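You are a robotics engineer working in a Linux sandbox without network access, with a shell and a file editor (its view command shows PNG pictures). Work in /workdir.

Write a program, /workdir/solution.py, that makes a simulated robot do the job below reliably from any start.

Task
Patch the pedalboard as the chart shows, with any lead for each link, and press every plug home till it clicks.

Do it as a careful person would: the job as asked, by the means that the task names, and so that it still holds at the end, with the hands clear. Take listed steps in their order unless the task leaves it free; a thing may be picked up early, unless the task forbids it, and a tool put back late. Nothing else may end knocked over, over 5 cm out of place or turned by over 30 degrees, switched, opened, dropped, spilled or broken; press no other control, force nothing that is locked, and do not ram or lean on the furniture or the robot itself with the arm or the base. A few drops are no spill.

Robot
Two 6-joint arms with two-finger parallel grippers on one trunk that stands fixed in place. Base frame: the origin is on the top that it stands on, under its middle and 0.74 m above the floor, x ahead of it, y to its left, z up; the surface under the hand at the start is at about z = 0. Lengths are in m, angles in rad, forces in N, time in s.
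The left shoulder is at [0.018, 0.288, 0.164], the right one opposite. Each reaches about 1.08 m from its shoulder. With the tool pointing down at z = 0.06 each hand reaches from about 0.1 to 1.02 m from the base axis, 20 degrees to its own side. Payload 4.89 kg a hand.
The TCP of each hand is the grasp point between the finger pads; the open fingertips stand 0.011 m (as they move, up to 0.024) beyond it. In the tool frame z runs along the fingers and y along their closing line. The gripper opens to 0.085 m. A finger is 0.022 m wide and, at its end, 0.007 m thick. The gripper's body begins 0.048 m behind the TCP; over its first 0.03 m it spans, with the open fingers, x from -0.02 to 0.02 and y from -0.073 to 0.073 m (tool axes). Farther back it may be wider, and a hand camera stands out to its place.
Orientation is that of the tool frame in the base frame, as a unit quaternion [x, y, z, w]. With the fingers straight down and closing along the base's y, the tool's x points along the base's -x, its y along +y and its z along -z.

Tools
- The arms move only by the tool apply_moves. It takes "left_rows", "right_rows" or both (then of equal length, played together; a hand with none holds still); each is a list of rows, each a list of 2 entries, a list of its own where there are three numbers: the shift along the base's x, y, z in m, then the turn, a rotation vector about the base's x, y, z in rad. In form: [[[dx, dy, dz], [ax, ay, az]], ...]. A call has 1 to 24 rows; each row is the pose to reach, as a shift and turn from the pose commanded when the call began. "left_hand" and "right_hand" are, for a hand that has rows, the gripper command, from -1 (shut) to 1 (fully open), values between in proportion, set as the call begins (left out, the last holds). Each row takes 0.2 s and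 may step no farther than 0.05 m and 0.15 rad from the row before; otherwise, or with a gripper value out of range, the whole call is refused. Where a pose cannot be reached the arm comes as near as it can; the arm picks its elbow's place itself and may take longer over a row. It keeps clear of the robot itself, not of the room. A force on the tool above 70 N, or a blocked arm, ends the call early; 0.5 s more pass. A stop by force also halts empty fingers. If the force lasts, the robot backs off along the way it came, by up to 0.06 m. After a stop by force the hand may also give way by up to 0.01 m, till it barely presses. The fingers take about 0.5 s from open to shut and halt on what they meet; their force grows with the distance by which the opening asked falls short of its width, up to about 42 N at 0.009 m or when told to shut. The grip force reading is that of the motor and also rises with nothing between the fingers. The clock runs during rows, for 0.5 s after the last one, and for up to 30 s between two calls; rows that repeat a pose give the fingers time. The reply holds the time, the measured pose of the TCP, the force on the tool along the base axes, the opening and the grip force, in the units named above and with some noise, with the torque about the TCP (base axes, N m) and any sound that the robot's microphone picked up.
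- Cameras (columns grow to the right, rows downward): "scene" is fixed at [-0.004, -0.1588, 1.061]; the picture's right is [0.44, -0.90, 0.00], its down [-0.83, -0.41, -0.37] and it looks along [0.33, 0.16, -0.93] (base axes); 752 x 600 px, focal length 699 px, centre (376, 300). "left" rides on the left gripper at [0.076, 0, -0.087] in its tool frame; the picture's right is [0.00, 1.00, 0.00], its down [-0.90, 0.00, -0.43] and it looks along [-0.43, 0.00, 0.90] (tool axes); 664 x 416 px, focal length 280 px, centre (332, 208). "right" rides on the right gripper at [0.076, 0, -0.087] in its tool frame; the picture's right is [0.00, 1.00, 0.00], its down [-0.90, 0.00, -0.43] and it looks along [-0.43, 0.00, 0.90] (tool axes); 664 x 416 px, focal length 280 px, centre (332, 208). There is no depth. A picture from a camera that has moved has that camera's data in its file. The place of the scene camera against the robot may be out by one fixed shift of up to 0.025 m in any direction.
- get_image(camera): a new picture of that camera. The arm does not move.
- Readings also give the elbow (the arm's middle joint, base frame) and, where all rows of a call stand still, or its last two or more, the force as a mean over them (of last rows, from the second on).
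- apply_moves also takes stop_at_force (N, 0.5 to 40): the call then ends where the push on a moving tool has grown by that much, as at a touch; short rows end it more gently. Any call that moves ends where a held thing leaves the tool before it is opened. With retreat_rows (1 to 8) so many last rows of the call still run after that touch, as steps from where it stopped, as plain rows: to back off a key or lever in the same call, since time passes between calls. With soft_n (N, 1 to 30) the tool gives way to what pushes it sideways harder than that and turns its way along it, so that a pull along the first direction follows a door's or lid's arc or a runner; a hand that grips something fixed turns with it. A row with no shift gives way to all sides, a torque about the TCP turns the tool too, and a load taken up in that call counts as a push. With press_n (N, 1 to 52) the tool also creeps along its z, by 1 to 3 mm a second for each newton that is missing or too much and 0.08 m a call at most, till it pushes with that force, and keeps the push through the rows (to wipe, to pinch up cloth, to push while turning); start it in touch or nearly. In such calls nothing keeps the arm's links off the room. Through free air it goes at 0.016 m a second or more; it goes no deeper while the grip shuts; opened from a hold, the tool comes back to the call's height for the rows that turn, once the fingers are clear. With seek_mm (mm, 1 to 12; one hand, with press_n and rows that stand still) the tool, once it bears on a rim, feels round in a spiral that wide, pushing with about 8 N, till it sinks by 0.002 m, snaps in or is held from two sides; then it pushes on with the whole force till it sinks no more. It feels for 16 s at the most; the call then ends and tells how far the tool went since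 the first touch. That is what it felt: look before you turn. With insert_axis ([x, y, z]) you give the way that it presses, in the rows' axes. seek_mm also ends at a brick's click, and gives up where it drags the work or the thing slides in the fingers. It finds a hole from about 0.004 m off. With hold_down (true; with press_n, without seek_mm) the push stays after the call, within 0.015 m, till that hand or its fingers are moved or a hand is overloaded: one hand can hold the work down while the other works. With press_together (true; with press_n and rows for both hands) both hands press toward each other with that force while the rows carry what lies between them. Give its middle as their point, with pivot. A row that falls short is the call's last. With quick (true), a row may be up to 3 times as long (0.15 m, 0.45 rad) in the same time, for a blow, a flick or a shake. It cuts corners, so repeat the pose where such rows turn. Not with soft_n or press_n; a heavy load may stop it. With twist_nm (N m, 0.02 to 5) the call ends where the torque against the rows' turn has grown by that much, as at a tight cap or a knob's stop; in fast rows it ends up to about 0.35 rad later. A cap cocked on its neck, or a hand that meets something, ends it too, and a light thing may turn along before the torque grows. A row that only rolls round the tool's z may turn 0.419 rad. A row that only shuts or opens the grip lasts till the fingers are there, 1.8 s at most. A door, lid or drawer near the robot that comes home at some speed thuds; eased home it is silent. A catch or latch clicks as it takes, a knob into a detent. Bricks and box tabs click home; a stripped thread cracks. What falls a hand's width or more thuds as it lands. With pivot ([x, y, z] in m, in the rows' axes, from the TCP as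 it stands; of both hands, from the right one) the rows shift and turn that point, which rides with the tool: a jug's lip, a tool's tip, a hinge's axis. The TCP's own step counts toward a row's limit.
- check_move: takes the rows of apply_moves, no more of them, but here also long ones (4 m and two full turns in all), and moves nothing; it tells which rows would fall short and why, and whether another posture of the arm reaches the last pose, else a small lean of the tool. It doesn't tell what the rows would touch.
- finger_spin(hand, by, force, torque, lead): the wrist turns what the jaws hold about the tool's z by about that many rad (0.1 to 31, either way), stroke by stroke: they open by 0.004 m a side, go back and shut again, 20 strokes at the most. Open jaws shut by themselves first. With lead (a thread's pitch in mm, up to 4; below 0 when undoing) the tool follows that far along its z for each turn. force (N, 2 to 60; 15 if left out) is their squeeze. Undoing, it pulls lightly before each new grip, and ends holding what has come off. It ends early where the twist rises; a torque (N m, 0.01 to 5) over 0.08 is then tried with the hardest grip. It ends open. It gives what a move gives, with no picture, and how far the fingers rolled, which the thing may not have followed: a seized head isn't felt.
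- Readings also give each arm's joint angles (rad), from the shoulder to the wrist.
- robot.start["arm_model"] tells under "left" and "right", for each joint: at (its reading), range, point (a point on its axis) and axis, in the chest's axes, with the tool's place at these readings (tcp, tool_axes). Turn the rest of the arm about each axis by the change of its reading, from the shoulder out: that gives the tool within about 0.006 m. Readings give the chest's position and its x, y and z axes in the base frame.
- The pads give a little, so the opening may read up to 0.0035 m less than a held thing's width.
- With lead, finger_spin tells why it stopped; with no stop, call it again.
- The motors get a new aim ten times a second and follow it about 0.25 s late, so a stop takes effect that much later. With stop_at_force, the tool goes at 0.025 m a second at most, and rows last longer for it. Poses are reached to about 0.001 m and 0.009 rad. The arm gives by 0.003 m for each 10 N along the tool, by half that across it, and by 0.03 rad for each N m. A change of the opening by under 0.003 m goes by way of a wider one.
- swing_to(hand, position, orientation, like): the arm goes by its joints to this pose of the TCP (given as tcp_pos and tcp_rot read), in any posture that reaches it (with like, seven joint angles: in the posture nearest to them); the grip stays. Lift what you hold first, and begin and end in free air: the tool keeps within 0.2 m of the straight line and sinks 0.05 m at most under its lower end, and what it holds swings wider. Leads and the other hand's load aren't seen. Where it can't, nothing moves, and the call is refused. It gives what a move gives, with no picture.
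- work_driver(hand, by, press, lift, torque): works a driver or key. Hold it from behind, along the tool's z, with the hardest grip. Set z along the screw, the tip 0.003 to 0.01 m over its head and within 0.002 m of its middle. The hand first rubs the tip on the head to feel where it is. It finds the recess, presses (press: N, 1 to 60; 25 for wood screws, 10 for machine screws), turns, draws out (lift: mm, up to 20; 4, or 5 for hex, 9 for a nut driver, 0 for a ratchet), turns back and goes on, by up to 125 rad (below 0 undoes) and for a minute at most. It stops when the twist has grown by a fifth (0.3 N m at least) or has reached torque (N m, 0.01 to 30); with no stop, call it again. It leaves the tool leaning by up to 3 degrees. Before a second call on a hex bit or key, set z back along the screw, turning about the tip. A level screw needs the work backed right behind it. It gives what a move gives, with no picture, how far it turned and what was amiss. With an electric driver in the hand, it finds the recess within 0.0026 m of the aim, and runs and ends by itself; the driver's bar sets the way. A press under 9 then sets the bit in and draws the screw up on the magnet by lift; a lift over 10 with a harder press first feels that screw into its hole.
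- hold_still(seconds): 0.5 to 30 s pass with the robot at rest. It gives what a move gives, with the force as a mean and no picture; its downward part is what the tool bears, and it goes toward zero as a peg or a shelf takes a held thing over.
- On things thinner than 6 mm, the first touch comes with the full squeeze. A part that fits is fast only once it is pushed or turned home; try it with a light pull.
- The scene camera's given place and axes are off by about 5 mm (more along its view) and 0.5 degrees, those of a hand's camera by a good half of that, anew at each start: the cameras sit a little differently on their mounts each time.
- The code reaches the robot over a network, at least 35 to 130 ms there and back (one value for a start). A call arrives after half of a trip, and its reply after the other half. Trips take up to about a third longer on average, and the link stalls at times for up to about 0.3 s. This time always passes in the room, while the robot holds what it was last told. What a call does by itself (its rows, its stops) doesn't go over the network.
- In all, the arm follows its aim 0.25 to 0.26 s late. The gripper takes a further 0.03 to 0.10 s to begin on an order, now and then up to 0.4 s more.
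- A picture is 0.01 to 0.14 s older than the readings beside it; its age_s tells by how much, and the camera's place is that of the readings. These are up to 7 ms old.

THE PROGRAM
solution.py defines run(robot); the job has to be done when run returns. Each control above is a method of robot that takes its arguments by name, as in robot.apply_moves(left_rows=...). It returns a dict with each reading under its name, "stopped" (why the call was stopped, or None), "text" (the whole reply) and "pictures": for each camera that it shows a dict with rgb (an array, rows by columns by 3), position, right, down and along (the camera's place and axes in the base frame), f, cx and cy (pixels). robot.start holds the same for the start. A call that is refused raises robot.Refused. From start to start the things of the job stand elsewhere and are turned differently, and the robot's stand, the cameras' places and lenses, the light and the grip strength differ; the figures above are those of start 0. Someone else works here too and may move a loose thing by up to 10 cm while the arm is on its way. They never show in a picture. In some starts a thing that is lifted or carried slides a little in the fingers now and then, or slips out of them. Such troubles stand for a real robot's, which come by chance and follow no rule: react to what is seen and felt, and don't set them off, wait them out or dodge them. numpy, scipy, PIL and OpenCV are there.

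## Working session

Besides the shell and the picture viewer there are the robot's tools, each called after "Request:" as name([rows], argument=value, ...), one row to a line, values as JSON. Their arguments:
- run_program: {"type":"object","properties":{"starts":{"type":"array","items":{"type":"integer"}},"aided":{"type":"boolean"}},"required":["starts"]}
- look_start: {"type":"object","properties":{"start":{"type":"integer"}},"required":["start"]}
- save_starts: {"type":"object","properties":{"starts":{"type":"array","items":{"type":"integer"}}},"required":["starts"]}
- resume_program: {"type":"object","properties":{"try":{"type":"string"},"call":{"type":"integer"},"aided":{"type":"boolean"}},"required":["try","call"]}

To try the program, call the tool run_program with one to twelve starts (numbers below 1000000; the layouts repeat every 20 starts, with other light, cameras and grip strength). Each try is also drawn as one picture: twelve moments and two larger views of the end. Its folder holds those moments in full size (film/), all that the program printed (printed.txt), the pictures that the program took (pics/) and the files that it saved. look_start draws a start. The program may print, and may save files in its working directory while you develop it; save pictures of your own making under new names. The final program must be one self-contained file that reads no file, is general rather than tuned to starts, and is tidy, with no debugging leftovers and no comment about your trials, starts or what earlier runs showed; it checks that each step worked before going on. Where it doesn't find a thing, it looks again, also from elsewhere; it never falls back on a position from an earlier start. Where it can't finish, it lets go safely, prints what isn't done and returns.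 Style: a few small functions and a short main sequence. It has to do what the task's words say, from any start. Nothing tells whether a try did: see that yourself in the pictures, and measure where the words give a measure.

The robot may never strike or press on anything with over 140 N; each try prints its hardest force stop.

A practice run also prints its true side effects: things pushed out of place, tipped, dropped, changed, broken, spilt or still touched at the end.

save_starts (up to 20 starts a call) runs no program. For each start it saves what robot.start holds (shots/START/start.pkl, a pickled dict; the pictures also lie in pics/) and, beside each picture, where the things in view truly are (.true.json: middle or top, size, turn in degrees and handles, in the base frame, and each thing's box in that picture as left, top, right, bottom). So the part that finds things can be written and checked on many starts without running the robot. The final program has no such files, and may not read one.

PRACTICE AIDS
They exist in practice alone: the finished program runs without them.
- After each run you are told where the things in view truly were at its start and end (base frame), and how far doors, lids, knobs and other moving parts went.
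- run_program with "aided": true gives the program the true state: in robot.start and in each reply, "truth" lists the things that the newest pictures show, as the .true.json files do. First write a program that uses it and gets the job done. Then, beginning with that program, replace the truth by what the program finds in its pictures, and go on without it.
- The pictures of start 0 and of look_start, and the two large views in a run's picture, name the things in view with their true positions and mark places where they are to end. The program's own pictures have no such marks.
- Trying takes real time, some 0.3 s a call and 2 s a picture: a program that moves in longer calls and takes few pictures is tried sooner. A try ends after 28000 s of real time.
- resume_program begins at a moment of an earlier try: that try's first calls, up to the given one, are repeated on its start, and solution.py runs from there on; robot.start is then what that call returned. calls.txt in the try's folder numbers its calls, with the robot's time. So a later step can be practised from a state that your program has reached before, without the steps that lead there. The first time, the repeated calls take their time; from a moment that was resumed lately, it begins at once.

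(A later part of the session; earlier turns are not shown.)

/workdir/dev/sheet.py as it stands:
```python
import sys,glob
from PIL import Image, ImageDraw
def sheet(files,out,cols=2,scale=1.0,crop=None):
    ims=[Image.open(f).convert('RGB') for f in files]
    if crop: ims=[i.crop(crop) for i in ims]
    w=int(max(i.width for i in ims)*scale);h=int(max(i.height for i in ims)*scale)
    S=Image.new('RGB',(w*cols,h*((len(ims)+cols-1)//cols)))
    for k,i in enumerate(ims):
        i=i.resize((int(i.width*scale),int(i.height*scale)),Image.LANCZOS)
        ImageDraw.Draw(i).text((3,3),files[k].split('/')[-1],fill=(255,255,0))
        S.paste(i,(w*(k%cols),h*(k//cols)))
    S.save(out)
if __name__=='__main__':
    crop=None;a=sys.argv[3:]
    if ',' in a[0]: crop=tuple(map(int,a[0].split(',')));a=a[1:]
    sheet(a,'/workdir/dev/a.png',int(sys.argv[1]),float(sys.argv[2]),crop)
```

Request:
run_program(starts=[0,1,2,3,4,5,6,7,8,9], aided=true)

```text
start 0: the program ran to its end; ended at 7 s after 10 calls; force stops 0; side effects: none; picture: runs/011_start0/film.png
truly, at the start (base frame, m): red patch lead middle [0.165, 0.269, 0.003]; red jack plug middle [0.045, 0.282, 0.007], turned -86.0 degrees; red jack plug middle [0.048, 0.238, 0.007], turned -86.0 degrees; yellow patch lead middle [0.323, 0.365, 0.003]; yellow jack plug middle [0.203, 0.346, 0.007], turned -71.0 degrees; yellow jack plug middle [0.217, 0.305, 0.007], turned -71.0 degrees; purple patch lead middle [0.213, -0.181, 0.003]; purple jack plug middle [0.093, -0.167, 0.007], turned -86.0 degrees; purple jack plug middle [0.095, -0.211, 0.007], turned -86.0 degrees; grey patch lead middle [0.268, -0.302, 0.003]; grey jack plug middle [0.151, -0.272, 0.007], turned -94.0 degrees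; grey jack plug middle [0.148, -0.316, 0.007], turned -94.0 degrees; pink patch lead middle [0.346, -0.429, 0.003]; pink jack plug middle [0.225, -0.418, 0.007], turned -85.0 degrees; pink jack plug middle [0.229, -0.462, 0.007], turned -85.0 degrees; patch chart middle [0.515, -0.052, 0.133], turned -90.0 degrees
truly, at the end (base frame, m): red patch lead middle [0.165, 0.269, 0.003]; red jack plug middle [0.045, 0.282, 0.007], turned -86.0 degrees; red jack plug middle [0.048, 0.238, 0.007], turned -86.0 degrees; yellow patch lead middle [0.323, 0.365, 0.003]; yellow jack plug middle [0.203, 0.346, 0.007], turned -71.0 degrees; yellow jack plug middle [0.217, 0.305, 0.007], turned -71.0 degrees; purple patch lead middle [0.213, -0.181, 0.003]; purple jack plug middle [0.093, -0.167, 0.007], turned -86.0 degrees; purple jack plug middle [0.095, -0.211, 0.007], turned -86.0 degrees; grey patch lead middle [0.268, -0.302, 0.003]; grey jack plug middle [0.151, -0.272, 0.007], turned -94.0 degrees; grey jack plug middle [0.148, -0.316, 0.007], turned -94.0 degrees; pink patch lead middle [0.346, -0.429, 0.003]; pink jack plug middle [0.225, -0.418, 0.007], turned -85.0 degrees; pink jack plug middle [0.229, -0.462, 0.007], turned -85.0 degrees; pedalboard middle [0.229, 0.05, 0.039], turned -89.0 degrees

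start 1: the program ran to its end; ended at 8 s after 10 calls; force stops 0; side effects: none; picture: runs/011_start1/film.png
truly, at the start (base frame, m): red patch lead middle [0.24, 0.268, 0.038]; red jack plug middle [0.152, 0.329, 0.007], turned -114.0 degrees; yellow patch lead middle [0.359, 0.416, 0.003]; yellow jack plug middle [0.239, 0.404, 0.007], turned -74.0 degrees; yellow jack plug middle [0.251, 0.362, 0.007], turned -74.0 degrees; purple patch lead middle [0.241, -0.01, 0.003]; grey patch lead middle [0.356, -0.203, 0.003]; grey jack plug middle [0.24, -0.238, 0.007], turned -63.0 degrees; grey jack plug middle [0.26, -0.277, 0.007], turned -63.0 degrees; pink patch lead middle [0.448, -0.405, 0.003]; pink jack plug middle [0.343, -0.344, 0.007], turned -110.0 degrees; pink jack plug middle [0.329, -0.386, 0.007], turned -110.0 degrees; patch chart middle [0.596, -0.04, 0.133], turned -83.0 degrees; pedalboard middle [0.308, 0.105, 0.039], turned -87.0 degrees
truly, at the end (base frame, m): red patch lead middle [0.24, 0.268, 0.038]; red jack plug middle [0.152, 0.329, 0.007], turned -114.0 degrees; red jack plug middle [0.134, 0.289, 0.007], turned -114.0 degrees; yellow patch lead middle [0.359, 0.416, 0.003]; yellow jack plug middle [0.239, 0.404, 0.007], turned -74.0 degrees; yellow jack plug middle [0.251, 0.362, 0.007], turned -74.0 degrees; purple patch lead middle [0.241, -0.01, 0.003]; purple jack plug middle [0.123, -0.037, 0.007], turned -67.0 degrees; purple jack plug middle [0.14, -0.077, 0.007], turned -67.0 degrees; grey patch lead middle [0.356, -0.203, 0.003]; grey jack plug middle [0.24, -0.238, 0.007], turned -63.0 degrees; grey jack plug middle [0.26, -0.277, 0.007], turned -63.0 degrees; pink patch lead middle [0.448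, -0.405, 0.003]; pink jack plug middle [0.343, -0.344, 0.007], turned -110.0 degrees; pink jack plug middle [0.329, -0.386, 0.007], turned -110.0 degrees; pedalboard middle [0.308, 0.105, 0.039], turned -87.0 degrees

start 2: the program ran to its end; ended at 7 s after 10 calls; force stops 0; side effects: none; picture: runs/011_start2/film.png
truly, at the start (base frame, m): red patch lead middle [0.307, 0.384, 0.003]; red jack plug middle [0.221, 0.469, 0.007], turned -124.0 degrees; red jack plug middle [0.196, 0.433, 0.007], turned -124.0 degrees; yellow patch lead middle [0.311, 0.3, 0.003]; purple patch lead middle [0.526, -0.154, 0.003]; purple jack plug middle [0.405, -0.157, 0.007], turned -78.0 degrees; purple jack plug middle [0.414, -0.2, 0.007], turned -78.0 degrees; grey patch lead middle [0.364, -0.136, 0.003]; grey jack plug middle [0.243, -0.156, 0.007], turned -72.0 degrees; grey jack plug middle [0.26, -0.197, 0.007], turned -68.0 degrees; pink patch lead middle [0.523, -0.337, 0.003]; pink jack plug middle [0.402, -0.351, 0.007], turned -73.0 degrees; pink jack plug middle [0.415, -0.393, 0.007], turned -73.0 degrees; patch chart middle [0.655, 0.2, 0.133], turned -88.0 degrees; pedalboard middle [0.402, 0.094, 0.039], turned -83.0 degrees; valve shield middle [0.47, 0.526, 0.029], turned -90.0 degrees
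truly, at the end (base frame, m): red patch lead middle [0.307, 0.384, 0.003]; red jack plug middle [0.221, 0.469, 0.007], turned -124.0 degrees; red jack plug middle [0.196, 0.433, 0.007], turned -124.0 degrees; yellow patch lead middle [0.311, 0.3, 0.003]; yellow jack plug middle [0.192, 0.317, 0.007], turned -90.0 degrees; yellow jack plug middle [0.192, 0.273, 0.007], turned -90.0 degrees; purple patch lead middle [0.526, -0.154, 0.003]; purple jack plug middle [0.405, -0.157, 0.007], turned -78.0 degrees; purple jack plug middle [0.414, -0.2, 0.007], turned -78.0 degrees; grey patch lead middle [0.364, -0.136, 0.003]; grey jack plug middle [0.243, -0.156, 0.007], turned -72.0 degrees; grey jack plug middle [0.26, -0.197, 0.007], turned -68.0 degrees; pink patch lead middle [0.523, -0.337, 0.003]; pink jack plug middle [0.402, -0.351, 0.007], turned -73.0 degrees; pink jack plug middle [0.415, -0.393, 0.007], turned -73.0 degrees; pedalboard middle [0.402, 0.094, 0.039], turned -83.0 degrees

start 3: the program ran to its end; ended at 7 s after 10 calls; force stops 0; side effects: none; picture: runs/011_start3/film.png
truly, at the start (base frame, m): red patch lead middle [0.454, 0.375, 0.003]; red jack plug middle [0.335, 0.399, 0.007], turned -90.0 degrees; red jack plug middle [0.335, 0.355, 0.007], turned -90.0 degrees; yellow patch lead middle [0.221, 0.245, 0.003]; yellow jack plug middle [0.11, 0.196, 0.007], turned -56.0 degrees; yellow jack plug middle [0.135, 0.159, 0.007], turned -56.0 degrees; purple patch lead middle [0.222, -0.244, 0.003]; purple jack plug middle [0.129, -0.168, 0.007], turned -121.0 degrees; purple jack plug middle [0.106, -0.205, 0.007], turned -121.0 degrees; grey patch lead middle [0.413, -0.39, 0.003]; grey jack plug middle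 [0.334, -0.298, 0.007], turned -129.0 degrees; grey jack plug middle [0.306, -0.333, 0.007], turned -129.0 degrees; pink patch lead middle [0.282, -0.358, 0.003]; pink jack plug middle [0.2, -0.269, 0.007], turned -126.0 degrees; pink jack plug middle [0.174, -0.305, 0.007], turned -126.0 degrees; patch chart middle [0.529, 0.1, 0.133], turned -85.0 degrees
truly, at the end (base frame, m): red patch lead middle [0.454, 0.375, 0.003]; red jack plug middle [0.335, 0.399, 0.007], turned -90.0 degrees; red jack plug middle [0.335, 0.355, 0.007], turned -90.0 degrees; yellow patch lead middle [0.221, 0.245, 0.003]; yellow jack plug middle [0.11, 0.196, 0.007], turned -56.0 degrees; yellow jack plug middle [0.135, 0.159, 0.007], turned -56.0 degrees; purple patch lead middle [0.222, -0.244, 0.003]; purple jack plug middle [0.129, -0.168, 0.007], turned -121.0 degrees; purple jack plug middle [0.106, -0.205, 0.007], turned -121.0 degrees; grey patch lead middle [0.413, -0.39, 0.003]; grey jack plug middle [0.334, -0.298, 0.007], turned -129.0 degrees; grey jack plug middle [0.306, -0.333, 0.007], turned -129.0 degrees; pink patch lead middle [0.282, -0.358, 0.003]; pink jack plug middle [0.2, -0.269, 0.007], turned -126.0 degrees; pink jack plug middle [0.174, -0.305, 0.007], turned -126.0 degrees; pedalboard middle [0.29, 0.04, 0.039], turned -98.0 degrees

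start 4: the program ran to its end; ended at 7 s after 10 calls; force stops 0; side effects: none; picture: runs/011_start4/film.png
truly, at the start (base frame, m): red patch lead middle [0.507, 0.377, 0.003]; red jack plug middle [0.386, 0.367, 0.007], turned -75.0 degrees; red jack plug middle [0.398, 0.325, 0.007], turned -75.0 degrees; yellow patch lead middle [0.372, 0.231, 0.003]; yellow jack plug middle [0.268, 0.293, 0.007], turned -110.0 degrees; yellow jack plug middle [0.252, 0.252, 0.007], turned -110.0 degrees; purple patch lead middle [0.392, -0.296, 0.003]; purple jack plug middle [0.277, -0.263, 0.007], turned -98.0 degrees; purple jack plug middle [0.271, -0.306, 0.007], turned -98.0 degrees; grey patch lead middle [0.483, -0.369, 0.003]; grey jack plug middle [0.369, -0.327, 0.007], turned -99.0 degrees; grey jack plug middle [0.362, -0.371, 0.007], turned -99.0 degrees; pink patch lead middle [0.38, -0.436, 0.003]; pink jack plug middle [0.259, -0.426, 0.007], turned -84.0 degrees; pink jack plug middle [0.264, -0.47, 0.007], turned -84.0 degrees; patch chart middle [0.592, -0.011, 0.133], turned -100.0 degrees
truly, at the end (base frame, m): red patch lead middle [0.507, 0.377, 0.003]; red jack plug middle [0.386, 0.367, 0.007], turned -75.0 degrees; red jack plug middle [0.398, 0.325, 0.007], turned -75.0 degrees; yellow patch lead middle [0.372, 0.231, 0.003]; yellow jack plug middle [0.268, 0.293, 0.007], turned -110.0 degrees; yellow jack plug middle [0.252, 0.252, 0.007], turned -110.0 degrees; purple patch lead middle [0.392, -0.296, 0.003]; purple jack plug middle [0.277, -0.263, 0.007], turned -98.0 degrees; purple jack plug middle [0.271, -0.306, 0.007], turned -98.0 degrees; grey patch lead middle [0.483, -0.369, 0.003]; grey jack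 plug middle [0.369, -0.327, 0.007], turned -99.0 degrees; grey jack plug middle [0.362, -0.371, 0.007], turned -99.0 degrees; pink patch lead middle [0.38, -0.436, 0.003]; pink jack plug middle [0.259, -0.426, 0.007], turned -84.0 degrees; pink jack plug middle [0.264, -0.47, 0.007], turned -84.0 degrees; pedalboard middle [0.348, -0.025, 0.039], turned -86.0 degrees

start 5: the program ran to its end; ended at 10 s after 10 calls; force stops 0; side effects: none; picture: runs/011_start5/film.png
truly, at the start (base frame, m): red patch lead middle [0.382, 0.429, 0.003]; red jack plug middle [0.261, 0.44, 0.007], turned -84.0 degrees; red jack plug middle [0.265, 0.396, 0.007], turned -84.0 degrees; yellow patch lead middle [0.319, 0.339, 0.003]; yellow jack plug middle [0.198, 0.344, 0.007], turned -82.0 degrees; yellow jack plug middle [0.204, 0.301, 0.007], turned -82.0 degrees; purple patch lead middle [0.285, -0.165, 0.003]; purple jack plug middle [0.167, -0.131, 0.007], turned -93.0 degrees; purple jack plug middle [0.165, -0.174, 0.007], turned -93.0 degrees; grey patch lead middle [0.281, -0.364, 0.003]; grey jack plug middle [0.181, -0.305, 0.007], turned -119.0 degrees; grey jack plug middle [0.16, -0.344, 0.007], turned -119.0 degrees; pink patch lead middle [0.456, -0.399, 0.003]; pink jack plug middle [0.335, -0.404, 0.007], turned -77.0 degrees; pink jack plug middle [0.345, -0.447, 0.007], turned -77.0 degrees; patch chart middle [0.583, 0.018, 0.133], turned -98.0 degrees
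truly, at the end (base frame, m): red patch lead middle [0.382, 0.429, 0.003]; red jack plug middle [0.261, 0.44, 0.007], turned -84.0 degrees; red jack plug middle [0.265, 0.396, 0.007], turned -84.0 degrees; yellow patch lead middle [0.319, 0.339, 0.003]; yellow jack plug middle [0.198, 0.344, 0.007], turned -82.0 degrees; yellow jack plug middle [0.204, 0.301, 0.007], turned -82.0 degrees; purple patch lead middle [0.285, -0.165, 0.003]; purple jack plug middle [0.167, -0.131, 0.007], turned -93.0 degrees; purple jack plug middle [0.165, -0.174, 0.007], turned -93.0 degrees; grey patch lead middle [0.281, -0.364, 0.003]; grey jack plug middle [0.181, -0.305, 0.007], turned -119.0 degrees; grey jack plug middle [0.16, -0.344, 0.007], turned -119.0 degrees; pink patch lead middle [0.456, -0.399, 0.003]; pink jack plug middle [0.335, -0.404, 0.007], turned -77.0 degrees; pink jack plug middle [0.345, -0.447, 0.007], turned -77.0 degrees; pedalboard middle [0.321, 0.052, 0.039], turned -91.0 degrees

start 6: the program ran to its end; ended at 7 s after 10 calls; force stops 0; side effects: none; picture: runs/011_start6/film.png
truly, at the start (base frame, m): red patch lead middle [0.338, 0.453, 0.003]; red jack plug middle [0.222, 0.489, 0.007], turned -96.0 degrees; red jack plug middle [0.217, 0.445, 0.007], turned -96.0 degrees; yellow patch lead middle [0.483, 0.355, 0.003]; yellow jack plug middle [0.367, 0.388, 0.007], turned -95.0 degrees; yellow jack plug middle [0.363, 0.344, 0.007], turned -95.0 degrees; purple patch lead middle [0.45, -0.187, 0.003]; purple jack plug middle [0.333, -0.156, 0.007], turned -94.0 degrees; purple jack plug middle [0.33, -0.2, 0.007], turned -95.0 degrees; pink patch lead middle [0.296, -0.287, 0.003]; pink jack plug middle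 [0.176, -0.273, 0.007], turned -86.0 degrees; pink jack plug middle [0.179, -0.317, 0.007], turned -86.0 degrees; patch chart middle [0.651, 0.064, 0.133], turned -84.0 degrees; pedalboard middle [0.384, 0.083, 0.039], turned -99.0 degrees
truly, at the end (base frame, m): red patch lead middle [0.338, 0.453, 0.003]; red jack plug middle [0.222, 0.489, 0.007], turned -96.0 degrees; red jack plug middle [0.217, 0.445, 0.007], turned -96.0 degrees; yellow patch lead middle [0.483, 0.355, 0.003]; yellow jack plug middle [0.367, 0.388, 0.007], turned -95.0 degrees; yellow jack plug middle [0.363, 0.344, 0.007], turned -95.0 degrees; purple patch lead middle [0.45, -0.187, 0.003]; purple jack plug middle [0.333, -0.156, 0.007], turned -94.0 degrees; purple jack plug middle [0.33, -0.2, 0.007], turned -95.0 degrees; grey patch lead middle [0.28, -0.151, 0.008]; grey jack plug middle [0.171, -0.129, 0.007], turned -54.0 degrees; grey jack plug middle [0.197, -0.164, 0.007], turned -54.0 degrees; pink patch lead middle [0.296, -0.287, 0.003]; pink jack plug middle [0.176, -0.273, 0.007], turned -86.0 degrees; pink jack plug middle [0.179, -0.317, 0.007], turned -86.0 degrees; pedalboard middle [0.384, 0.083, 0.039], turned -99.0 degrees

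start 7: the program ran to its end; ended at 7 s after 10 calls; force stops 0; side effects: none; picture: runs/011_start7/film.png
truly, at the start (base frame, m): red patch lead middle [0.318, 0.392, 0.006]; red jack plug middle [0.199, 0.437, 0.007], turned -103.0 degrees; red jack plug middle [0.204, 0.39, 0.007], turned -102.0 degrees; yellow patch lead middle [0.353, 0.337, 0.004]; yellow jack plug middle [0.233, 0.354, 0.007], turned -88.0 degrees; yellow jack plug middle [0.234, 0.31, 0.007], turned -89.0 degrees; purple patch lead middle [0.401, -0.208, 0.003]; purple jack plug middle [0.28, -0.201, 0.007], turned -83.0 degrees; purple jack plug middle [0.285, -0.244, 0.007], turned -83.0 degrees; grey patch lead middle [0.235, -0.109, 0.003]; grey jack plug middle [0.128, -0.165, 0.007], turned -52.0 degrees; grey jack plug middle [0.155, -0.199, 0.007], turned -52.0 degrees; pink patch lead middle [0.438, -0.362, 0.003]; pink jack plug middle [0.331, -0.417, 0.007], turned -52.0 degrees; pink jack plug middle [0.358, -0.452, 0.007], turned -52.0 degrees; patch chart middle [0.601, 0.072, 0.133], turned -91.0 degrees
truly, at the end (base frame, m): red patch lead middle [0.318, 0.392, 0.006]; red jack plug middle [0.199, 0.437, 0.007], turned -103.0 degrees; red jack plug middle [0.204, 0.39, 0.007], turned -102.0 degrees; yellow patch lead middle [0.353, 0.337, 0.004]; yellow jack plug middle [0.233, 0.354, 0.007], turned -88.0 degrees; yellow jack plug middle [0.234, 0.31, 0.007], turned -89.0 degrees; purple patch lead middle [0.401, -0.208, 0.003]; purple jack plug middle [0.28, -0.201, 0.007], turned -83.0 degrees; purple jack plug middle [0.285, -0.244, 0.007], turned -83.0 degrees; grey patch lead middle [0.235, -0.109, 0.003]; grey jack plug middle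 [0.128, -0.165, 0.007], turned -52.0 degrees; grey jack plug middle [0.155, -0.199, 0.007], turned -52.0 degrees; pink patch lead middle [0.438, -0.362, 0.003]; pink jack plug middle [0.331, -0.417, 0.007], turned -52.0 degrees; pink jack plug middle [0.358, -0.452, 0.007], turned -52.0 degrees; pedalboard middle [0.34, 0.045, 0.039], turned -78.0 degrees

start 8: the program ran to its end; ended at 7 s after 10 calls; force stops 0; side effects: none; picture: runs/011_start8/film.png
truly, at the start (base frame, m): red patch lead middle [0.504, 0.5, 0.003]; red jack plug middle [0.385, 0.471, 0.007], turned -63.0 degrees; red jack plug middle [0.405, 0.432, 0.007], turned -63.0 degrees; yellow patch lead middle [0.42, 0.329, 0.003]; yellow jack plug middle [0.308, 0.375, 0.007], turned -102.0 degrees; yellow jack plug middle [0.299, 0.332, 0.007], turned -102.0 degrees; purple patch lead middle [0.335, -0.13, 0.003]; purple jack plug middle [0.215, -0.112, 0.007], turned -90.0 degrees; purple jack plug middle [0.217, -0.156, 0.007], turned -88.0 degrees; grey patch lead middle [0.425, -0.255, 0.003]; grey jack plug middle [0.306, -0.235, 0.007], turned -89.0 degrees; grey jack plug middle [0.307, -0.279, 0.007], turned -89.0 degrees; pink patch lead middle [0.304, -0.365, 0.003]; pink jack plug middle [0.192, -0.318, 0.007], turned -102.0 degrees; pink jack plug middle [0.183, -0.361, 0.007], turned -102.0 degrees; patch chart middle [0.656, 0.173, 0.133], turned -94.0 degrees
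truly, at the end (base frame, m): red jack plug middle [0.385, 0.471, 0.007], turned -63.0 degrees; yellow patch lead middle [0.42, 0.329, 0.003]; yellow jack plug middle [0.308, 0.375, 0.007], turned -102.0 degrees; yellow jack plug middle [0.299, 0.332, 0.007], turned -102.0 degrees; purple patch lead middle [0.335, -0.13, 0.003]; purple jack plug middle [0.215, -0.112, 0.007], turned -90.0 degrees; purple jack plug middle [0.217, -0.156, 0.007], turned -88.0 degrees; grey patch lead middle [0.425, -0.255, 0.003]; grey jack plug middle [0.306, -0.235, 0.007], turned -89.0 degrees; grey jack plug middle [0.307, -0.279, 0.007], turned -89.0 degrees; pink patch lead middle [0.304, -0.365, 0.003]; pink jack plug middle [0.192, -0.318, 0.007], turned -102.0 degrees; pink jack plug middle [0.183, -0.361, 0.007], turned -102.0 degrees; pedalboard middle [0.407, 0.077, 0.039], turned -97.0 degrees

start 9: the program ran to its end; ended at 9 s after 10 calls; force stops 0; side effects: none; picture: runs/011_start9/film.png
truly, at the start (base frame, m): red patch lead middle [0.437, 0.316, 0.003]; red jack plug middle [0.318, 0.343, 0.007], turned -92.0 degrees; red jack plug middle [0.316, 0.3, 0.007], turned -92.0 degrees; yellow patch lead middle [0.275, 0.281, 0.003]; purple patch lead middle [0.231, -0.275, 0.003]; purple jack plug middle [0.112, -0.256, 0.007], turned -91.0 degrees; purple jack plug middle [0.112, -0.3, 0.007], turned -91.0 degrees; grey patch lead middle [0.306, -0.37, 0.003]; grey jack plug middle [0.187, -0.351, 0.007], turned -110.0 degrees; pink patch lead middle [0.42, -0.449, 0.003]; pink jack plug middle [0.3, -0.466, 0.007], turned -72.0 degrees; pink jack plug middle [0.314, -0.507, 0.007], turned -72.0 degrees; patch chart middle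 [0.472, 0.001, 0.133], turned -91.0 degrees; red t-shirt middle [0.318, -0.854, 0.026]; blue polishing cloth middle [0.113, -0.806, 0.015]; pedalboard middle [0.216, -0.012, 0.039], turned -96.0 degrees
truly, at the end (base frame, m): red patch lead middle [0.437, 0.316, 0.003]; red jack plug middle [0.318, 0.343, 0.007], turned -92.0 degrees; red jack plug middle [0.316, 0.3, 0.007], turned -92.0 degrees; yellow patch lead middle [0.275, 0.281, 0.003]; yellow jack plug middle [0.153, 0.282, 0.007], turned -80.0 degrees; yellow jack plug middle [0.161, 0.239, 0.007], turned -80.0 degrees; purple patch lead middle [0.231, -0.275, 0.003]; purple jack plug middle [0.112, -0.256, 0.007], turned -91.0 degrees; purple jack plug middle [0.112, -0.3, 0.007], turned -91.0 degrees; grey patch lead middle [0.306, -0.37, 0.003]; grey jack plug middle [0.202, -0.309, 0.007], turned -110.0 degrees; grey jack plug middle [0.187, -0.351, 0.007], turned -110.0 degrees; pink patch lead middle [0.42, -0.449, 0.003]; pink jack plug middle [0.3, -0.466, 0.007], turned -72.0 degrees; pink jack plug middle [0.314, -0.507, 0.007], turned -72.0 degrees; pedalboard middle [0.216, -0.012, 0.039], turned -96.0 degrees
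```

Request:
run_program(starts=[10,11,12,13,14,15,16,17,18,19], aided=true)

```text
start 10: the program ran to its end; ended at 7 s after 10 calls; force stops 0; side effects: none; picture: runs/012_start10/film.png
truly, at the start (base frame, m): red patch lead middle [0.316, 0.444, 0.003]; red jack plug middle [0.199, 0.476, 0.007], turned -95.0 degrees; red jack plug middle [0.196, 0.433, 0.007], turned -95.0 degrees; yellow patch lead middle [0.432, 0.369, 0.003]; yellow jack plug middle [0.312, 0.389, 0.007], turned -89.0 degrees; yellow jack plug middle [0.313, 0.345, 0.007], turned -89.0 degrees; purple patch lead middle [0.302, -0.203, 0.003]; purple jack plug middle [0.193, -0.149, 0.007], turned -106.0 degrees; purple jack plug middle [0.181, -0.191, 0.007], turned -106.0 degrees; grey patch lead middle [0.541, -0.259, 0.005]; grey jack plug middle [0.42, -0.246, 0.007], turned -85.0 degrees; grey jack plug middle [0.425, -0.291, 0.007], turned -85.0 degrees; pink patch lead middle [0.466, -0.325, 0.003]; pink jack plug middle [0.355, -0.355, 0.007], turned -60.0 degrees; pink jack plug middle [0.364, -0.399, 0.007], turned -63.0 degrees; patch chart middle [0.647, 0.067, 0.133], turned -92.0 degrees
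truly, at the end (base frame, m): red patch lead middle [0.316, 0.444, 0.003]; red jack plug middle [0.199, 0.476, 0.007], turned -95.0 degrees; red jack plug middle [0.196, 0.433, 0.007], turned -95.0 degrees; yellow patch lead middle [0.432, 0.369, 0.003]; yellow jack plug middle [0.312, 0.389, 0.007], turned -89.0 degrees; yellow jack plug middle [0.313, 0.345, 0.007], turned -89.0 degrees; purple patch lead middle [0.302, -0.203, 0.003]; purple jack plug middle [0.193, -0.149, 0.007], turned -106.0 degrees; purple jack plug middle [0.181, -0.191, 0.007], turned -106.0 degrees; grey patch lead middle [0.541, -0.259, 0.005]; grey jack plug middle [0.42, -0.246, 0.007], turned -85.0 degrees; grey jack plug middle [0.425, -0.291, 0.007], turned -85.0 degrees; pink patch lead middle [0.466, -0.325, 0.003]; pink jack plug middle [0.355, -0.355, 0.007], turned -60.0 degrees; pink jack plug middle [0.364, -0.399, 0.007], turned -63.0 degrees; pedalboard middle [0.321, 0.094, 0.039], turned -94.0 degrees

start 11: the program ran to its end; ended at 10 s after 10 calls; force stops 0; side effects: none; picture: runs/012_start11/film.png
truly, at the start (base frame, m): red patch lead middle [0.382, 0.332, 0.003]; red jack plug middle [0.263, 0.355, 0.007], turned -90.0 degrees; red jack plug middle [0.263, 0.311, 0.007], turned -90.0 degrees; yellow patch lead middle [0.257, 0.251, 0.003]; yellow jack plug middle [0.137, 0.273, 0.007], turned -90.0 degrees; yellow jack plug middle [0.137, 0.229, 0.007], turned -90.0 degrees; purple patch lead middle [0.228, -0.321, 0.003]; purple jack plug middle [0.119, -0.268, 0.007], turned -106.0 degrees; purple jack plug middle [0.107, -0.31, 0.007], turned -106.0 degrees; grey patch lead middle [0.336, -0.309, 0.004]; grey jack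 plug middle [0.217, -0.331, 0.008], turned -67.0 degrees; grey jack plug middle [0.233, -0.373, 0.007], turned -69.0 degrees; pink patch lead middle [0.306, -0.527, 0.003]; pink jack plug middle [0.202, -0.464, 0.007], turned -111.0 degrees; pink jack plug middle [0.187, -0.505, 0.007], turned -111.0 degrees; patch chart middle [0.561, 0.02, 0.133], turned -91.0 degrees
truly, at the end (base frame, m): red patch lead middle [0.382, 0.332, 0.003]; red jack plug middle [0.263, 0.355, 0.007], turned -90.0 degrees; red jack plug middle [0.263, 0.311, 0.007], turned -90.0 degrees; yellow patch lead middle [0.257, 0.251, 0.003]; yellow jack plug middle [0.137, 0.273, 0.007], turned -90.0 degrees; yellow jack plug middle [0.137, 0.229, 0.007], turned -90.0 degrees; purple patch lead middle [0.228, -0.321, 0.003]; purple jack plug middle [0.119, -0.268, 0.007], turned -106.0 degrees; purple jack plug middle [0.107, -0.31, 0.007], turned -106.0 degrees; grey patch lead middle [0.336, -0.309, 0.004]; grey jack plug middle [0.217, -0.331, 0.008], turned -67.0 degrees; grey jack plug middle [0.233, -0.373, 0.007], turned -69.0 degrees; pink patch lead middle [0.306, -0.527, 0.003]; pink jack plug middle [0.202, -0.464, 0.007], turned -111.0 degrees; pink jack plug middle [0.187, -0.505, 0.007], turned -111.0 degrees; pedalboard middle [0.215, -0.01, 0.039], turned -77.0 degrees

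start 12: the program ran to its end; ended at 8 s after 10 calls; force stops 0; side effects: none; picture: runs/012_start12/film.png
truly, at the start (base frame, m): red patch lead middle [0.473, 0.422, 0.003]; red jack plug middle [0.352, 0.408, 0.007], turned -73.0 degrees; red jack plug middle [0.365, 0.366, 0.007], turned -73.0 degrees; yellow patch lead middle [0.341, 0.397, 0.003]; yellow jack plug middle [0.234, 0.34, 0.007], turned -52.0 degrees; yellow jack plug middle [0.261, 0.305, 0.007], turned -52.0 degrees; purple patch lead middle [0.372, -0.21, 0.005]; purple jack plug middle [0.26, -0.182, 0.009], turned 67.0 degrees; purple jack plug middle [0.256, -0.227, 0.007], turned 106.0 degrees; grey patch lead middle [0.365, -0.33, 0.007]; grey jack plug middle [0.247, -0.314, 0.007], turned 79.0 degrees; grey jack plug middle [0.254, -0.354, 0.008], turned 109.0 degrees; pink patch lead middle [0.332, -0.515, 0.003]; pink jack plug middle [0.25, -0.426, 0.007], turned -127.0 degrees; pink jack plug middle [0.224, -0.461, 0.007], turned -127.0 degrees; patch chart middle [0.602, -0.042, 0.133], turned -94.0 degrees
truly, at the end (base frame, m): red patch lead middle [0.473, 0.422, 0.003]; red jack plug middle [0.352, 0.408, 0.007], turned -73.0 degrees; red jack plug middle [0.365, 0.366, 0.007], turned -73.0 degrees; yellow patch lead middle [0.341, 0.397, 0.003]; yellow jack plug middle [0.234, 0.34, 0.007], turned -52.0 degrees; yellow jack plug middle [0.261, 0.305, 0.007], turned -52.0 degrees; purple patch lead middle [0.372, -0.21, 0.005]; purple jack plug middle [0.26, -0.182, 0.009], turned 67.0 degrees; purple jack plug middle [0.256, -0.227, 0.007], turned 106.0 degrees; grey patch lead middle [0.365, -0.33, 0.007]; grey jack plug middle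 [0.247, -0.314, 0.007], turned 79.0 degrees; grey jack plug middle [0.254, -0.354, 0.008], turned 109.0 degrees; pink patch lead middle [0.332, -0.515, 0.003]; pink jack plug middle [0.25, -0.426, 0.007], turned -127.0 degrees; pink jack plug middle [0.224, -0.461, 0.007], turned -127.0 degrees; pedalboard middle [0.29, 0.051, 0.039], turned -87.0 degrees

start 13: the program ran to its end; ended at 7 s after 10 calls; force stops 0; side effects: none; picture: runs/012_start13/film.png
truly, at the start (base frame, m): red patch lead middle [0.387, 0.372, 0.003]; red jack plug middle [0.276, 0.42, 0.007], turned -102.0 degrees; red jack plug middle [0.266, 0.377, 0.007], turned -102.0 degrees; yellow patch lead middle [0.265, 0.285, 0.003]; yellow jack plug middle [0.151, 0.324, 0.007], turned -98.0 degrees; yellow jack plug middle [0.144, 0.28, 0.007], turned -98.0 degrees; purple patch lead middle [0.234, -0.21, 0.003]; purple jack plug middle [0.139, -0.135, 0.007], turned -118.0 degrees; purple jack plug middle [0.119, -0.173, 0.007], turned -118.0 degrees; grey patch lead middle [0.283, -0.318, 0.003]; grey jack plug middle [0.192, -0.239, 0.007], turned -119.0 degrees; grey jack plug middle [0.169, -0.276, 0.007], turned -122.0 degrees; pink patch lead middle [0.323, -0.352, 0.005]; pink jack plug middle [0.202, -0.365, 0.007], turned -78.0 degrees; pink jack plug middle [0.214, -0.404, 0.007], turned -73.0 degrees; patch chart middle [0.525, 0.034, 0.133], turned -82.0 degrees
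truly, at the end (base frame, m): red patch lead middle [0.387, 0.372, 0.003]; red jack plug middle [0.276, 0.42, 0.007], turned -102.0 degrees; red jack plug middle [0.266, 0.377, 0.007], turned -102.0 degrees; yellow patch lead middle [0.265, 0.285, 0.003]; yellow jack plug middle [0.151, 0.324, 0.007], turned -98.0 degrees; yellow jack plug middle [0.144, 0.28, 0.007], turned -98.0 degrees; purple patch lead middle [0.234, -0.21, 0.003]; purple jack plug middle [0.139, -0.135, 0.007], turned -118.0 degrees; purple jack plug middle [0.119, -0.173, 0.007], turned -118.0 degrees; grey patch lead middle [0.283, -0.318, 0.003]; grey jack plug middle [0.192, -0.239, 0.007], turned -119.0 degrees; grey jack plug middle [0.169, -0.276, 0.007], turned -122.0 degrees; pink patch lead middle [0.323, -0.352, 0.005]; pink jack plug middle [0.202, -0.365, 0.007], turned -78.0 degrees; pink jack plug middle [0.214, -0.404, 0.007], turned -73.0 degrees; pedalboard middle [0.274, 0.022, 0.039], turned -90.0 degrees

start 14: the program ran to its end; ended at 8 s after 10 calls; force stops 0; side effects: none; picture: runs/012_start14/film.png
truly, at the start (base frame, m): red patch lead middle [0.327, 0.397, 0.003]; red jack plug middle [0.231, 0.473, 0.007], turned -118.0 degrees; red jack plug middle [0.211, 0.434, 0.007], turned -118.0 degrees; yellow patch lead middle [0.202, 0.216, 0.003]; yellow jack plug middle [0.113, 0.299, 0.007], turned -123.0 degrees; yellow jack plug middle [0.09, 0.262, 0.007], turned -123.0 degrees; purple patch lead middle [0.206, -0.193, 0.003]; purple jack plug middle [0.097, -0.14, 0.007], turned -106.0 degrees; purple jack plug middle [0.085, -0.182, 0.007], turned -106.0 degrees; grey patch lead middle [0.451, -0.311, 0.003]; grey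 jack plug middle [0.352, -0.242, 0.007], turned -114.0 degrees; grey jack plug middle [0.334, -0.282, 0.007], turned -114.0 degrees; pink patch lead middle [0.186, -0.326, 0.003]; pink jack plug middle [0.097, -0.244, 0.007], turned -122.0 degrees; valve shield middle [0.37, 0.65, 0.029], turned -90.0 degrees; valve shield middle [0.37, 0.588, 0.029], turned -90.0 degrees
truly, at the end (base frame, m): red patch lead middle [0.327, 0.397, 0.003]; red jack plug middle [0.231, 0.473, 0.007], turned -118.0 degrees; red jack plug middle [0.211, 0.434, 0.007], turned -118.0 degrees; yellow patch lead middle [0.202, 0.216, 0.003]; yellow jack plug middle [0.113, 0.299, 0.007], turned -123.0 degrees; yellow jack plug middle [0.09, 0.262, 0.007], turned -123.0 degrees; purple patch lead middle [0.206, -0.193, 0.003]; purple jack plug middle [0.097, -0.14, 0.007], turned -106.0 degrees; purple jack plug middle [0.085, -0.182, 0.007], turned -106.0 degrees; grey patch lead middle [0.451, -0.311, 0.003]; grey jack plug middle [0.352, -0.242, 0.007], turned -114.0 degrees; grey jack plug middle [0.334, -0.282, 0.007], turned -114.0 degrees; pink patch lead middle [0.186, -0.326, 0.003]; pink jack plug middle [0.097, -0.244, 0.007], turned -122.0 degrees; pink jack plug middle [0.074, -0.281, 0.007], turned -122.0 degrees; pedalboard middle [0.268, 0.104, 0.039], turned -91.0 degrees

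start 15: the program ran to its end; ended at 7 s after 10 calls; force stops 0; side effects: none; picture: runs/012_start15/film.png
truly, at the start (base frame, m): red jack plug middle [0.185, 0.45, 0.007], turned -69.0 degrees; red jack plug middle [0.201, 0.409, 0.007], turned -69.0 degrees; yellow patch lead middle [0.502, 0.358, 0.003]; purple patch lead middle [0.414, -0.194, 0.003]; purple jack plug middle [0.297, -0.165, 0.007], turned -93.0 degrees; purple jack plug middle [0.294, -0.209, 0.007], turned -93.0 degrees; grey patch lead middle [0.407, -0.265, 0.003]; grey jack plug middle [0.289, -0.243, 0.007], turned -90.0 degrees; grey jack plug middle [0.288, -0.286, 0.007], turned -90.0 degrees; pink patch lead middle [0.292, -0.322, 0.003]; pink jack plug middle [0.17, -0.325, 0.007], turned -75.0 degrees; pink jack plug middle [0.181, -0.368, 0.007], turned -75.0 degrees; patch chart middle [0.638, 0.161, 0.133], turned -98.0 degrees; valve shield middle [0.47, 0.588, 0.029], turned -90.0 degrees; pedalboard middle [0.354, 0.083, 0.039], turned -107.0 degrees
truly, at the end (base frame, m): red patch lead middle [0.304, 0.472, 0.003]; red jack plug middle [0.185, 0.45, 0.007], turned -69.0 degrees; red jack plug middle [0.201, 0.409, 0.007], turned -69.0 degrees; yellow patch lead middle [0.502, 0.358, 0.003]; yellow jack plug middle [0.389, 0.386, 0.007], turned -96.0 degrees; yellow jack plug middle [0.385, 0.342, 0.007], turned -96.0 degrees; purple patch lead middle [0.414, -0.194, 0.003]; purple jack plug middle [0.297, -0.165, 0.007], turned -93.0 degrees; purple jack plug middle [0.294, -0.209, 0.007], turned -93.0 degrees; grey patch lead middle [0.407, -0.265, 0.003]; grey jack plug middle [0.289, -0.243, 0.007], turned -90.0 degrees; grey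 jack plug middle [0.288, -0.286, 0.007], turned -90.0 degrees; pink patch lead middle [0.292, -0.322, 0.003]; pink jack plug middle [0.17, -0.325, 0.007], turned -75.0 degrees; pink jack plug middle [0.181, -0.368, 0.007], turned -75.0 degrees; pedalboard middle [0.354, 0.083, 0.039], turned -107.0 degrees

start 16: the program ran to its end; ended at 9 s after 10 calls; force stops 0; side effects: none; picture: runs/012_start16/film.png
truly, at the start (base frame, m): yellow patch lead middle [0.361, 0.305, 0.003]; purple patch lead middle [0.227, -0.198, 0.003]; purple jack plug middle [0.104, -0.188, 0.007], turned -77.0 degrees; purple jack plug middle [0.114, -0.231, 0.007], turned -77.0 degrees; grey patch lead middle [0.295, -0.404, 0.003]; grey jack plug middle [0.197, -0.333, 0.007], turned -117.0 degrees; grey jack plug middle [0.177, -0.372, 0.007], turned -117.0 degrees; pink patch lead middle [0.43, -0.529, 0.003]; pink jack plug middle [0.333, -0.456, 0.007], turned -116.0 degrees; pink jack plug middle [0.313, -0.496, 0.007], turned -116.0 degrees; patch chart middle [0.56, -0.055, 0.133], turned -89.0 degrees; blue polishing cloth middle [0.113, -0.806, 0.015]; red t-shirt middle [0.318, -0.854, 0.026]; pedalboard middle [0.308, -0.001, 0.039], turned -105.0 degrees
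truly, at the end (base frame, m): red patch lead middle [0.216, 0.329, 0.003]; red jack plug middle [0.099, 0.298, 0.007], turned -64.0 degrees; red jack plug middle [0.118, 0.258, 0.007], turned -64.0 degrees; yellow patch lead middle [0.361, 0.305, 0.003]; yellow jack plug middle [0.24, 0.303, 0.007], turned -79.0 degrees; yellow jack plug middle [0.248, 0.26, 0.007], turned -79.0 degrees; purple patch lead middle [0.227, -0.198, 0.003]; purple jack plug middle [0.104, -0.188, 0.007], turned -77.0 degrees; purple jack plug middle [0.114, -0.231, 0.007], turned -77.0 degrees; grey patch lead middle [0.295, -0.404, 0.003]; grey jack plug middle [0.197, -0.333, 0.007], turned -117.0 degrees; grey jack plug middle [0.177, -0.372, 0.007], turned -117.0 degrees; pink patch lead middle [0.43, -0.529, 0.003]; pink jack plug middle [0.333, -0.456, 0.007], turned -116.0 degrees; pink jack plug middle [0.313, -0.496, 0.007], turned -116.0 degrees; pedalboard middle [0.308, -0.001, 0.039], turned -105.0 degrees

start 17: the program ran to its end; ended at 8 s after 10 calls; force stops 0; side effects: none; picture: runs/012_start17/film.png
truly, at the start (base frame, m): red patch lead middle [0.544, 0.388, 0.003]; red jack plug middle [0.447, 0.461, 0.007], turned -116.0 degrees; red jack plug middle [0.427, 0.421, 0.007], turned -116.0 degrees; yellow patch lead middle [0.31, 0.324, 0.003]; yellow jack plug middle [0.189, 0.314, 0.007], turned -75.0 degrees; yellow jack plug middle [0.2, 0.271, 0.007], turned -75.0 degrees; purple patch lead middle [0.318, -0.172, 0.003]; purple jack plug middle [0.198, -0.15, 0.007], turned -90.0 degrees; purple jack plug middle [0.198, -0.194, 0.007], turned -90.0 degrees; grey patch lead middle [0.545, -0.261, 0.003]; grey jack plug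 middle [0.431, -0.222, 0.007], turned -98.0 degrees; grey jack plug middle [0.425, -0.265, 0.007], turned -98.0 degrees; pink patch lead middle [0.281, -0.411, 0.003]; pink jack plug middle [0.192, -0.329, 0.007], turned -122.0 degrees; pink jack plug middle [0.169, -0.367, 0.007], turned -122.0 degrees; patch chart middle [0.659, 0.116, 0.133], turned -93.0 degrees
truly, at the end (base frame, m): red patch lead middle [0.544, 0.388, 0.003]; red jack plug middle [0.427, 0.421, 0.007], turned -116.0 degrees; yellow patch lead middle [0.31, 0.324, 0.003]; yellow jack plug middle [0.189, 0.314, 0.007], turned -75.0 degrees; yellow jack plug middle [0.2, 0.271, 0.007], turned -75.0 degrees; purple patch lead middle [0.318, -0.172, 0.003]; purple jack plug middle [0.198, -0.15, 0.007], turned -90.0 degrees; purple jack plug middle [0.198, -0.194, 0.007], turned -90.0 degrees; grey patch lead middle [0.545, -0.261, 0.003]; grey jack plug middle [0.431, -0.222, 0.007], turned -98.0 degrees; grey jack plug middle [0.425, -0.265, 0.007], turned -98.0 degrees; pink patch lead middle [0.281, -0.411, 0.003]; pink jack plug middle [0.192, -0.329, 0.007], turned -122.0 degrees; pink jack plug middle [0.169, -0.367, 0.007], turned -122.0 degrees; pedalboard middle [0.363, 0.102, 0.039], turned -92.0 degrees

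start 18: the program ran to its end; ended at 8 s after 10 calls; force stops 0; side effects: none; picture: runs/012_start18/film.png
truly, at the start (base frame, m): red patch lead middle [0.316, 0.404, 0.003]; red jack plug middle [0.195, 0.415, 0.007], turned -84.0 degrees; red jack plug middle [0.199, 0.371, 0.007], turned -84.0 degrees; yellow patch lead middle [0.321, 0.246, 0.003]; yellow jack plug middle [0.22, 0.312, 0.007], turned -115.0 degrees; yellow jack plug middle [0.202, 0.273, 0.007], turned -115.0 degrees; purple patch lead middle [0.427, -0.239, 0.003]; purple jack plug middle [0.309, -0.21, 0.007], turned -93.0 degrees; purple jack plug middle [0.307, -0.254, 0.007], turned -93.0 degrees; grey patch lead middle [0.267, -0.307, 0.003]; grey jack plug middle [0.156, -0.259, 0.007], turned -103.0 degrees; pink patch lead middle [0.43, -0.423, 0.003]; pink jack plug middle [0.312, -0.396, 0.007], turned -92.0 degrees; pink jack plug middle [0.31, -0.44, 0.007], turned -92.0 degrees; patch chart middle [0.614, 0.022, 0.133], turned -88.0 degrees; pedalboard middle [0.288, 0.021, 0.039], turned -90.0 degrees
truly, at the end (base frame, m): red patch lead middle [0.316, 0.404, 0.003]; red jack plug middle [0.195, 0.415, 0.007], turned -84.0 degrees; red jack plug middle [0.199, 0.371, 0.007], turned -84.0 degrees; yellow patch lead middle [0.321, 0.246, 0.003]; yellow jack plug middle [0.22, 0.312, 0.007], turned -115.0 degrees; yellow jack plug middle [0.202, 0.273, 0.007], turned -115.0 degrees; purple patch lead middle [0.427, -0.239, 0.003]; purple jack plug middle [0.309, -0.21, 0.007], turned -93.0 degrees; purple jack plug middle [0.307, -0.254, 0.007], turned -93.0 degrees; grey patch lead middle [0.267, -0.307, 0.003]; grey jack plug middle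 [0.156, -0.259, 0.007], turned -103.0 degrees; grey jack plug middle [0.146, -0.302, 0.007], turned -103.0 degrees; pink patch lead middle [0.43, -0.423, 0.003]; pink jack plug middle [0.312, -0.396, 0.007], turned -92.0 degrees; pink jack plug middle [0.31, -0.44, 0.007], turned -92.0 degrees; pedalboard middle [0.288, 0.021, 0.039], turned -90.0 degrees

start 19: the program ran to its end; ended at 7 s after 10 calls; force stops 0; side effects: none; picture: runs/012_start19/film.png
truly, at the start (base frame, m): red patch lead middle [0.3, 0.365, 0.003]; red jack plug middle [0.209, 0.445, 0.007], turned -121.0 degrees; red jack plug middle [0.187, 0.408, 0.007], turned -121.0 degrees; yellow patch lead middle [0.532, 0.384, 0.003]; yellow jack plug middle [0.41, 0.384, 0.007], turned -80.0 degrees; yellow jack plug middle [0.418, 0.341, 0.007], turned -80.0 degrees; purple patch lead middle [0.421, -0.172, 0.003]; purple jack plug middle [0.302, -0.151, 0.007], turned -92.0 degrees; purple jack plug middle [0.301, -0.194, 0.007], turned -91.0 degrees; grey patch lead middle [0.424, -0.235, 0.003]; grey jack plug middle [0.302, -0.236, 0.007], turned -78.0 degrees; grey jack plug middle [0.312, -0.279, 0.007], turned -78.0 degrees; pink patch lead middle [0.383, -0.439, 0.003]; pink jack plug middle [0.291, -0.36, 0.007], turned -120.0 degrees; pink jack plug middle [0.269, -0.398, 0.007], turned -120.0 degrees; patch chart middle [0.645, 0.049, 0.133], turned -83.0 degrees
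truly, at the end (base frame, m): red patch lead middle [0.3, 0.365, 0.003]; red jack plug middle [0.209, 0.445, 0.007], turned -121.0 degrees; red jack plug middle [0.187, 0.408, 0.007], turned -121.0 degrees; yellow patch lead middle [0.532, 0.384, 0.003]; yellow jack plug middle [0.41, 0.384, 0.007], turned -80.0 degrees; yellow jack plug middle [0.418, 0.341, 0.007], turned -80.0 degrees; purple patch lead middle [0.421, -0.172, 0.003]; purple jack plug middle [0.302, -0.151, 0.007], turned -92.0 degrees; purple jack plug middle [0.301, -0.194, 0.007], turned -91.0 degrees; grey patch lead middle [0.424, -0.235, 0.003]; grey jack plug middle [0.302, -0.236, 0.007], turned -78.0 degrees; grey jack plug middle [0.312, -0.279, 0.007], turned -78.0 degrees; pink patch lead middle [0.383, -0.439, 0.003]; pink jack plug middle [0.291, -0.36, 0.007], turned -120.0 degrees; pink jack plug middle [0.269, -0.398, 0.007], turned -120.0 degrees; pedalboard middle [0.325, 0.093, 0.039], turned -77.0 degrees
```

```bash
cd /workdir; cat runs/01[12]_start*/printed.txt | cut -c1-250; python dev/sheet.py 2 1 $(ls runs/011_start0/pics/*.png | tail -6)
```

```text
(no output)
```

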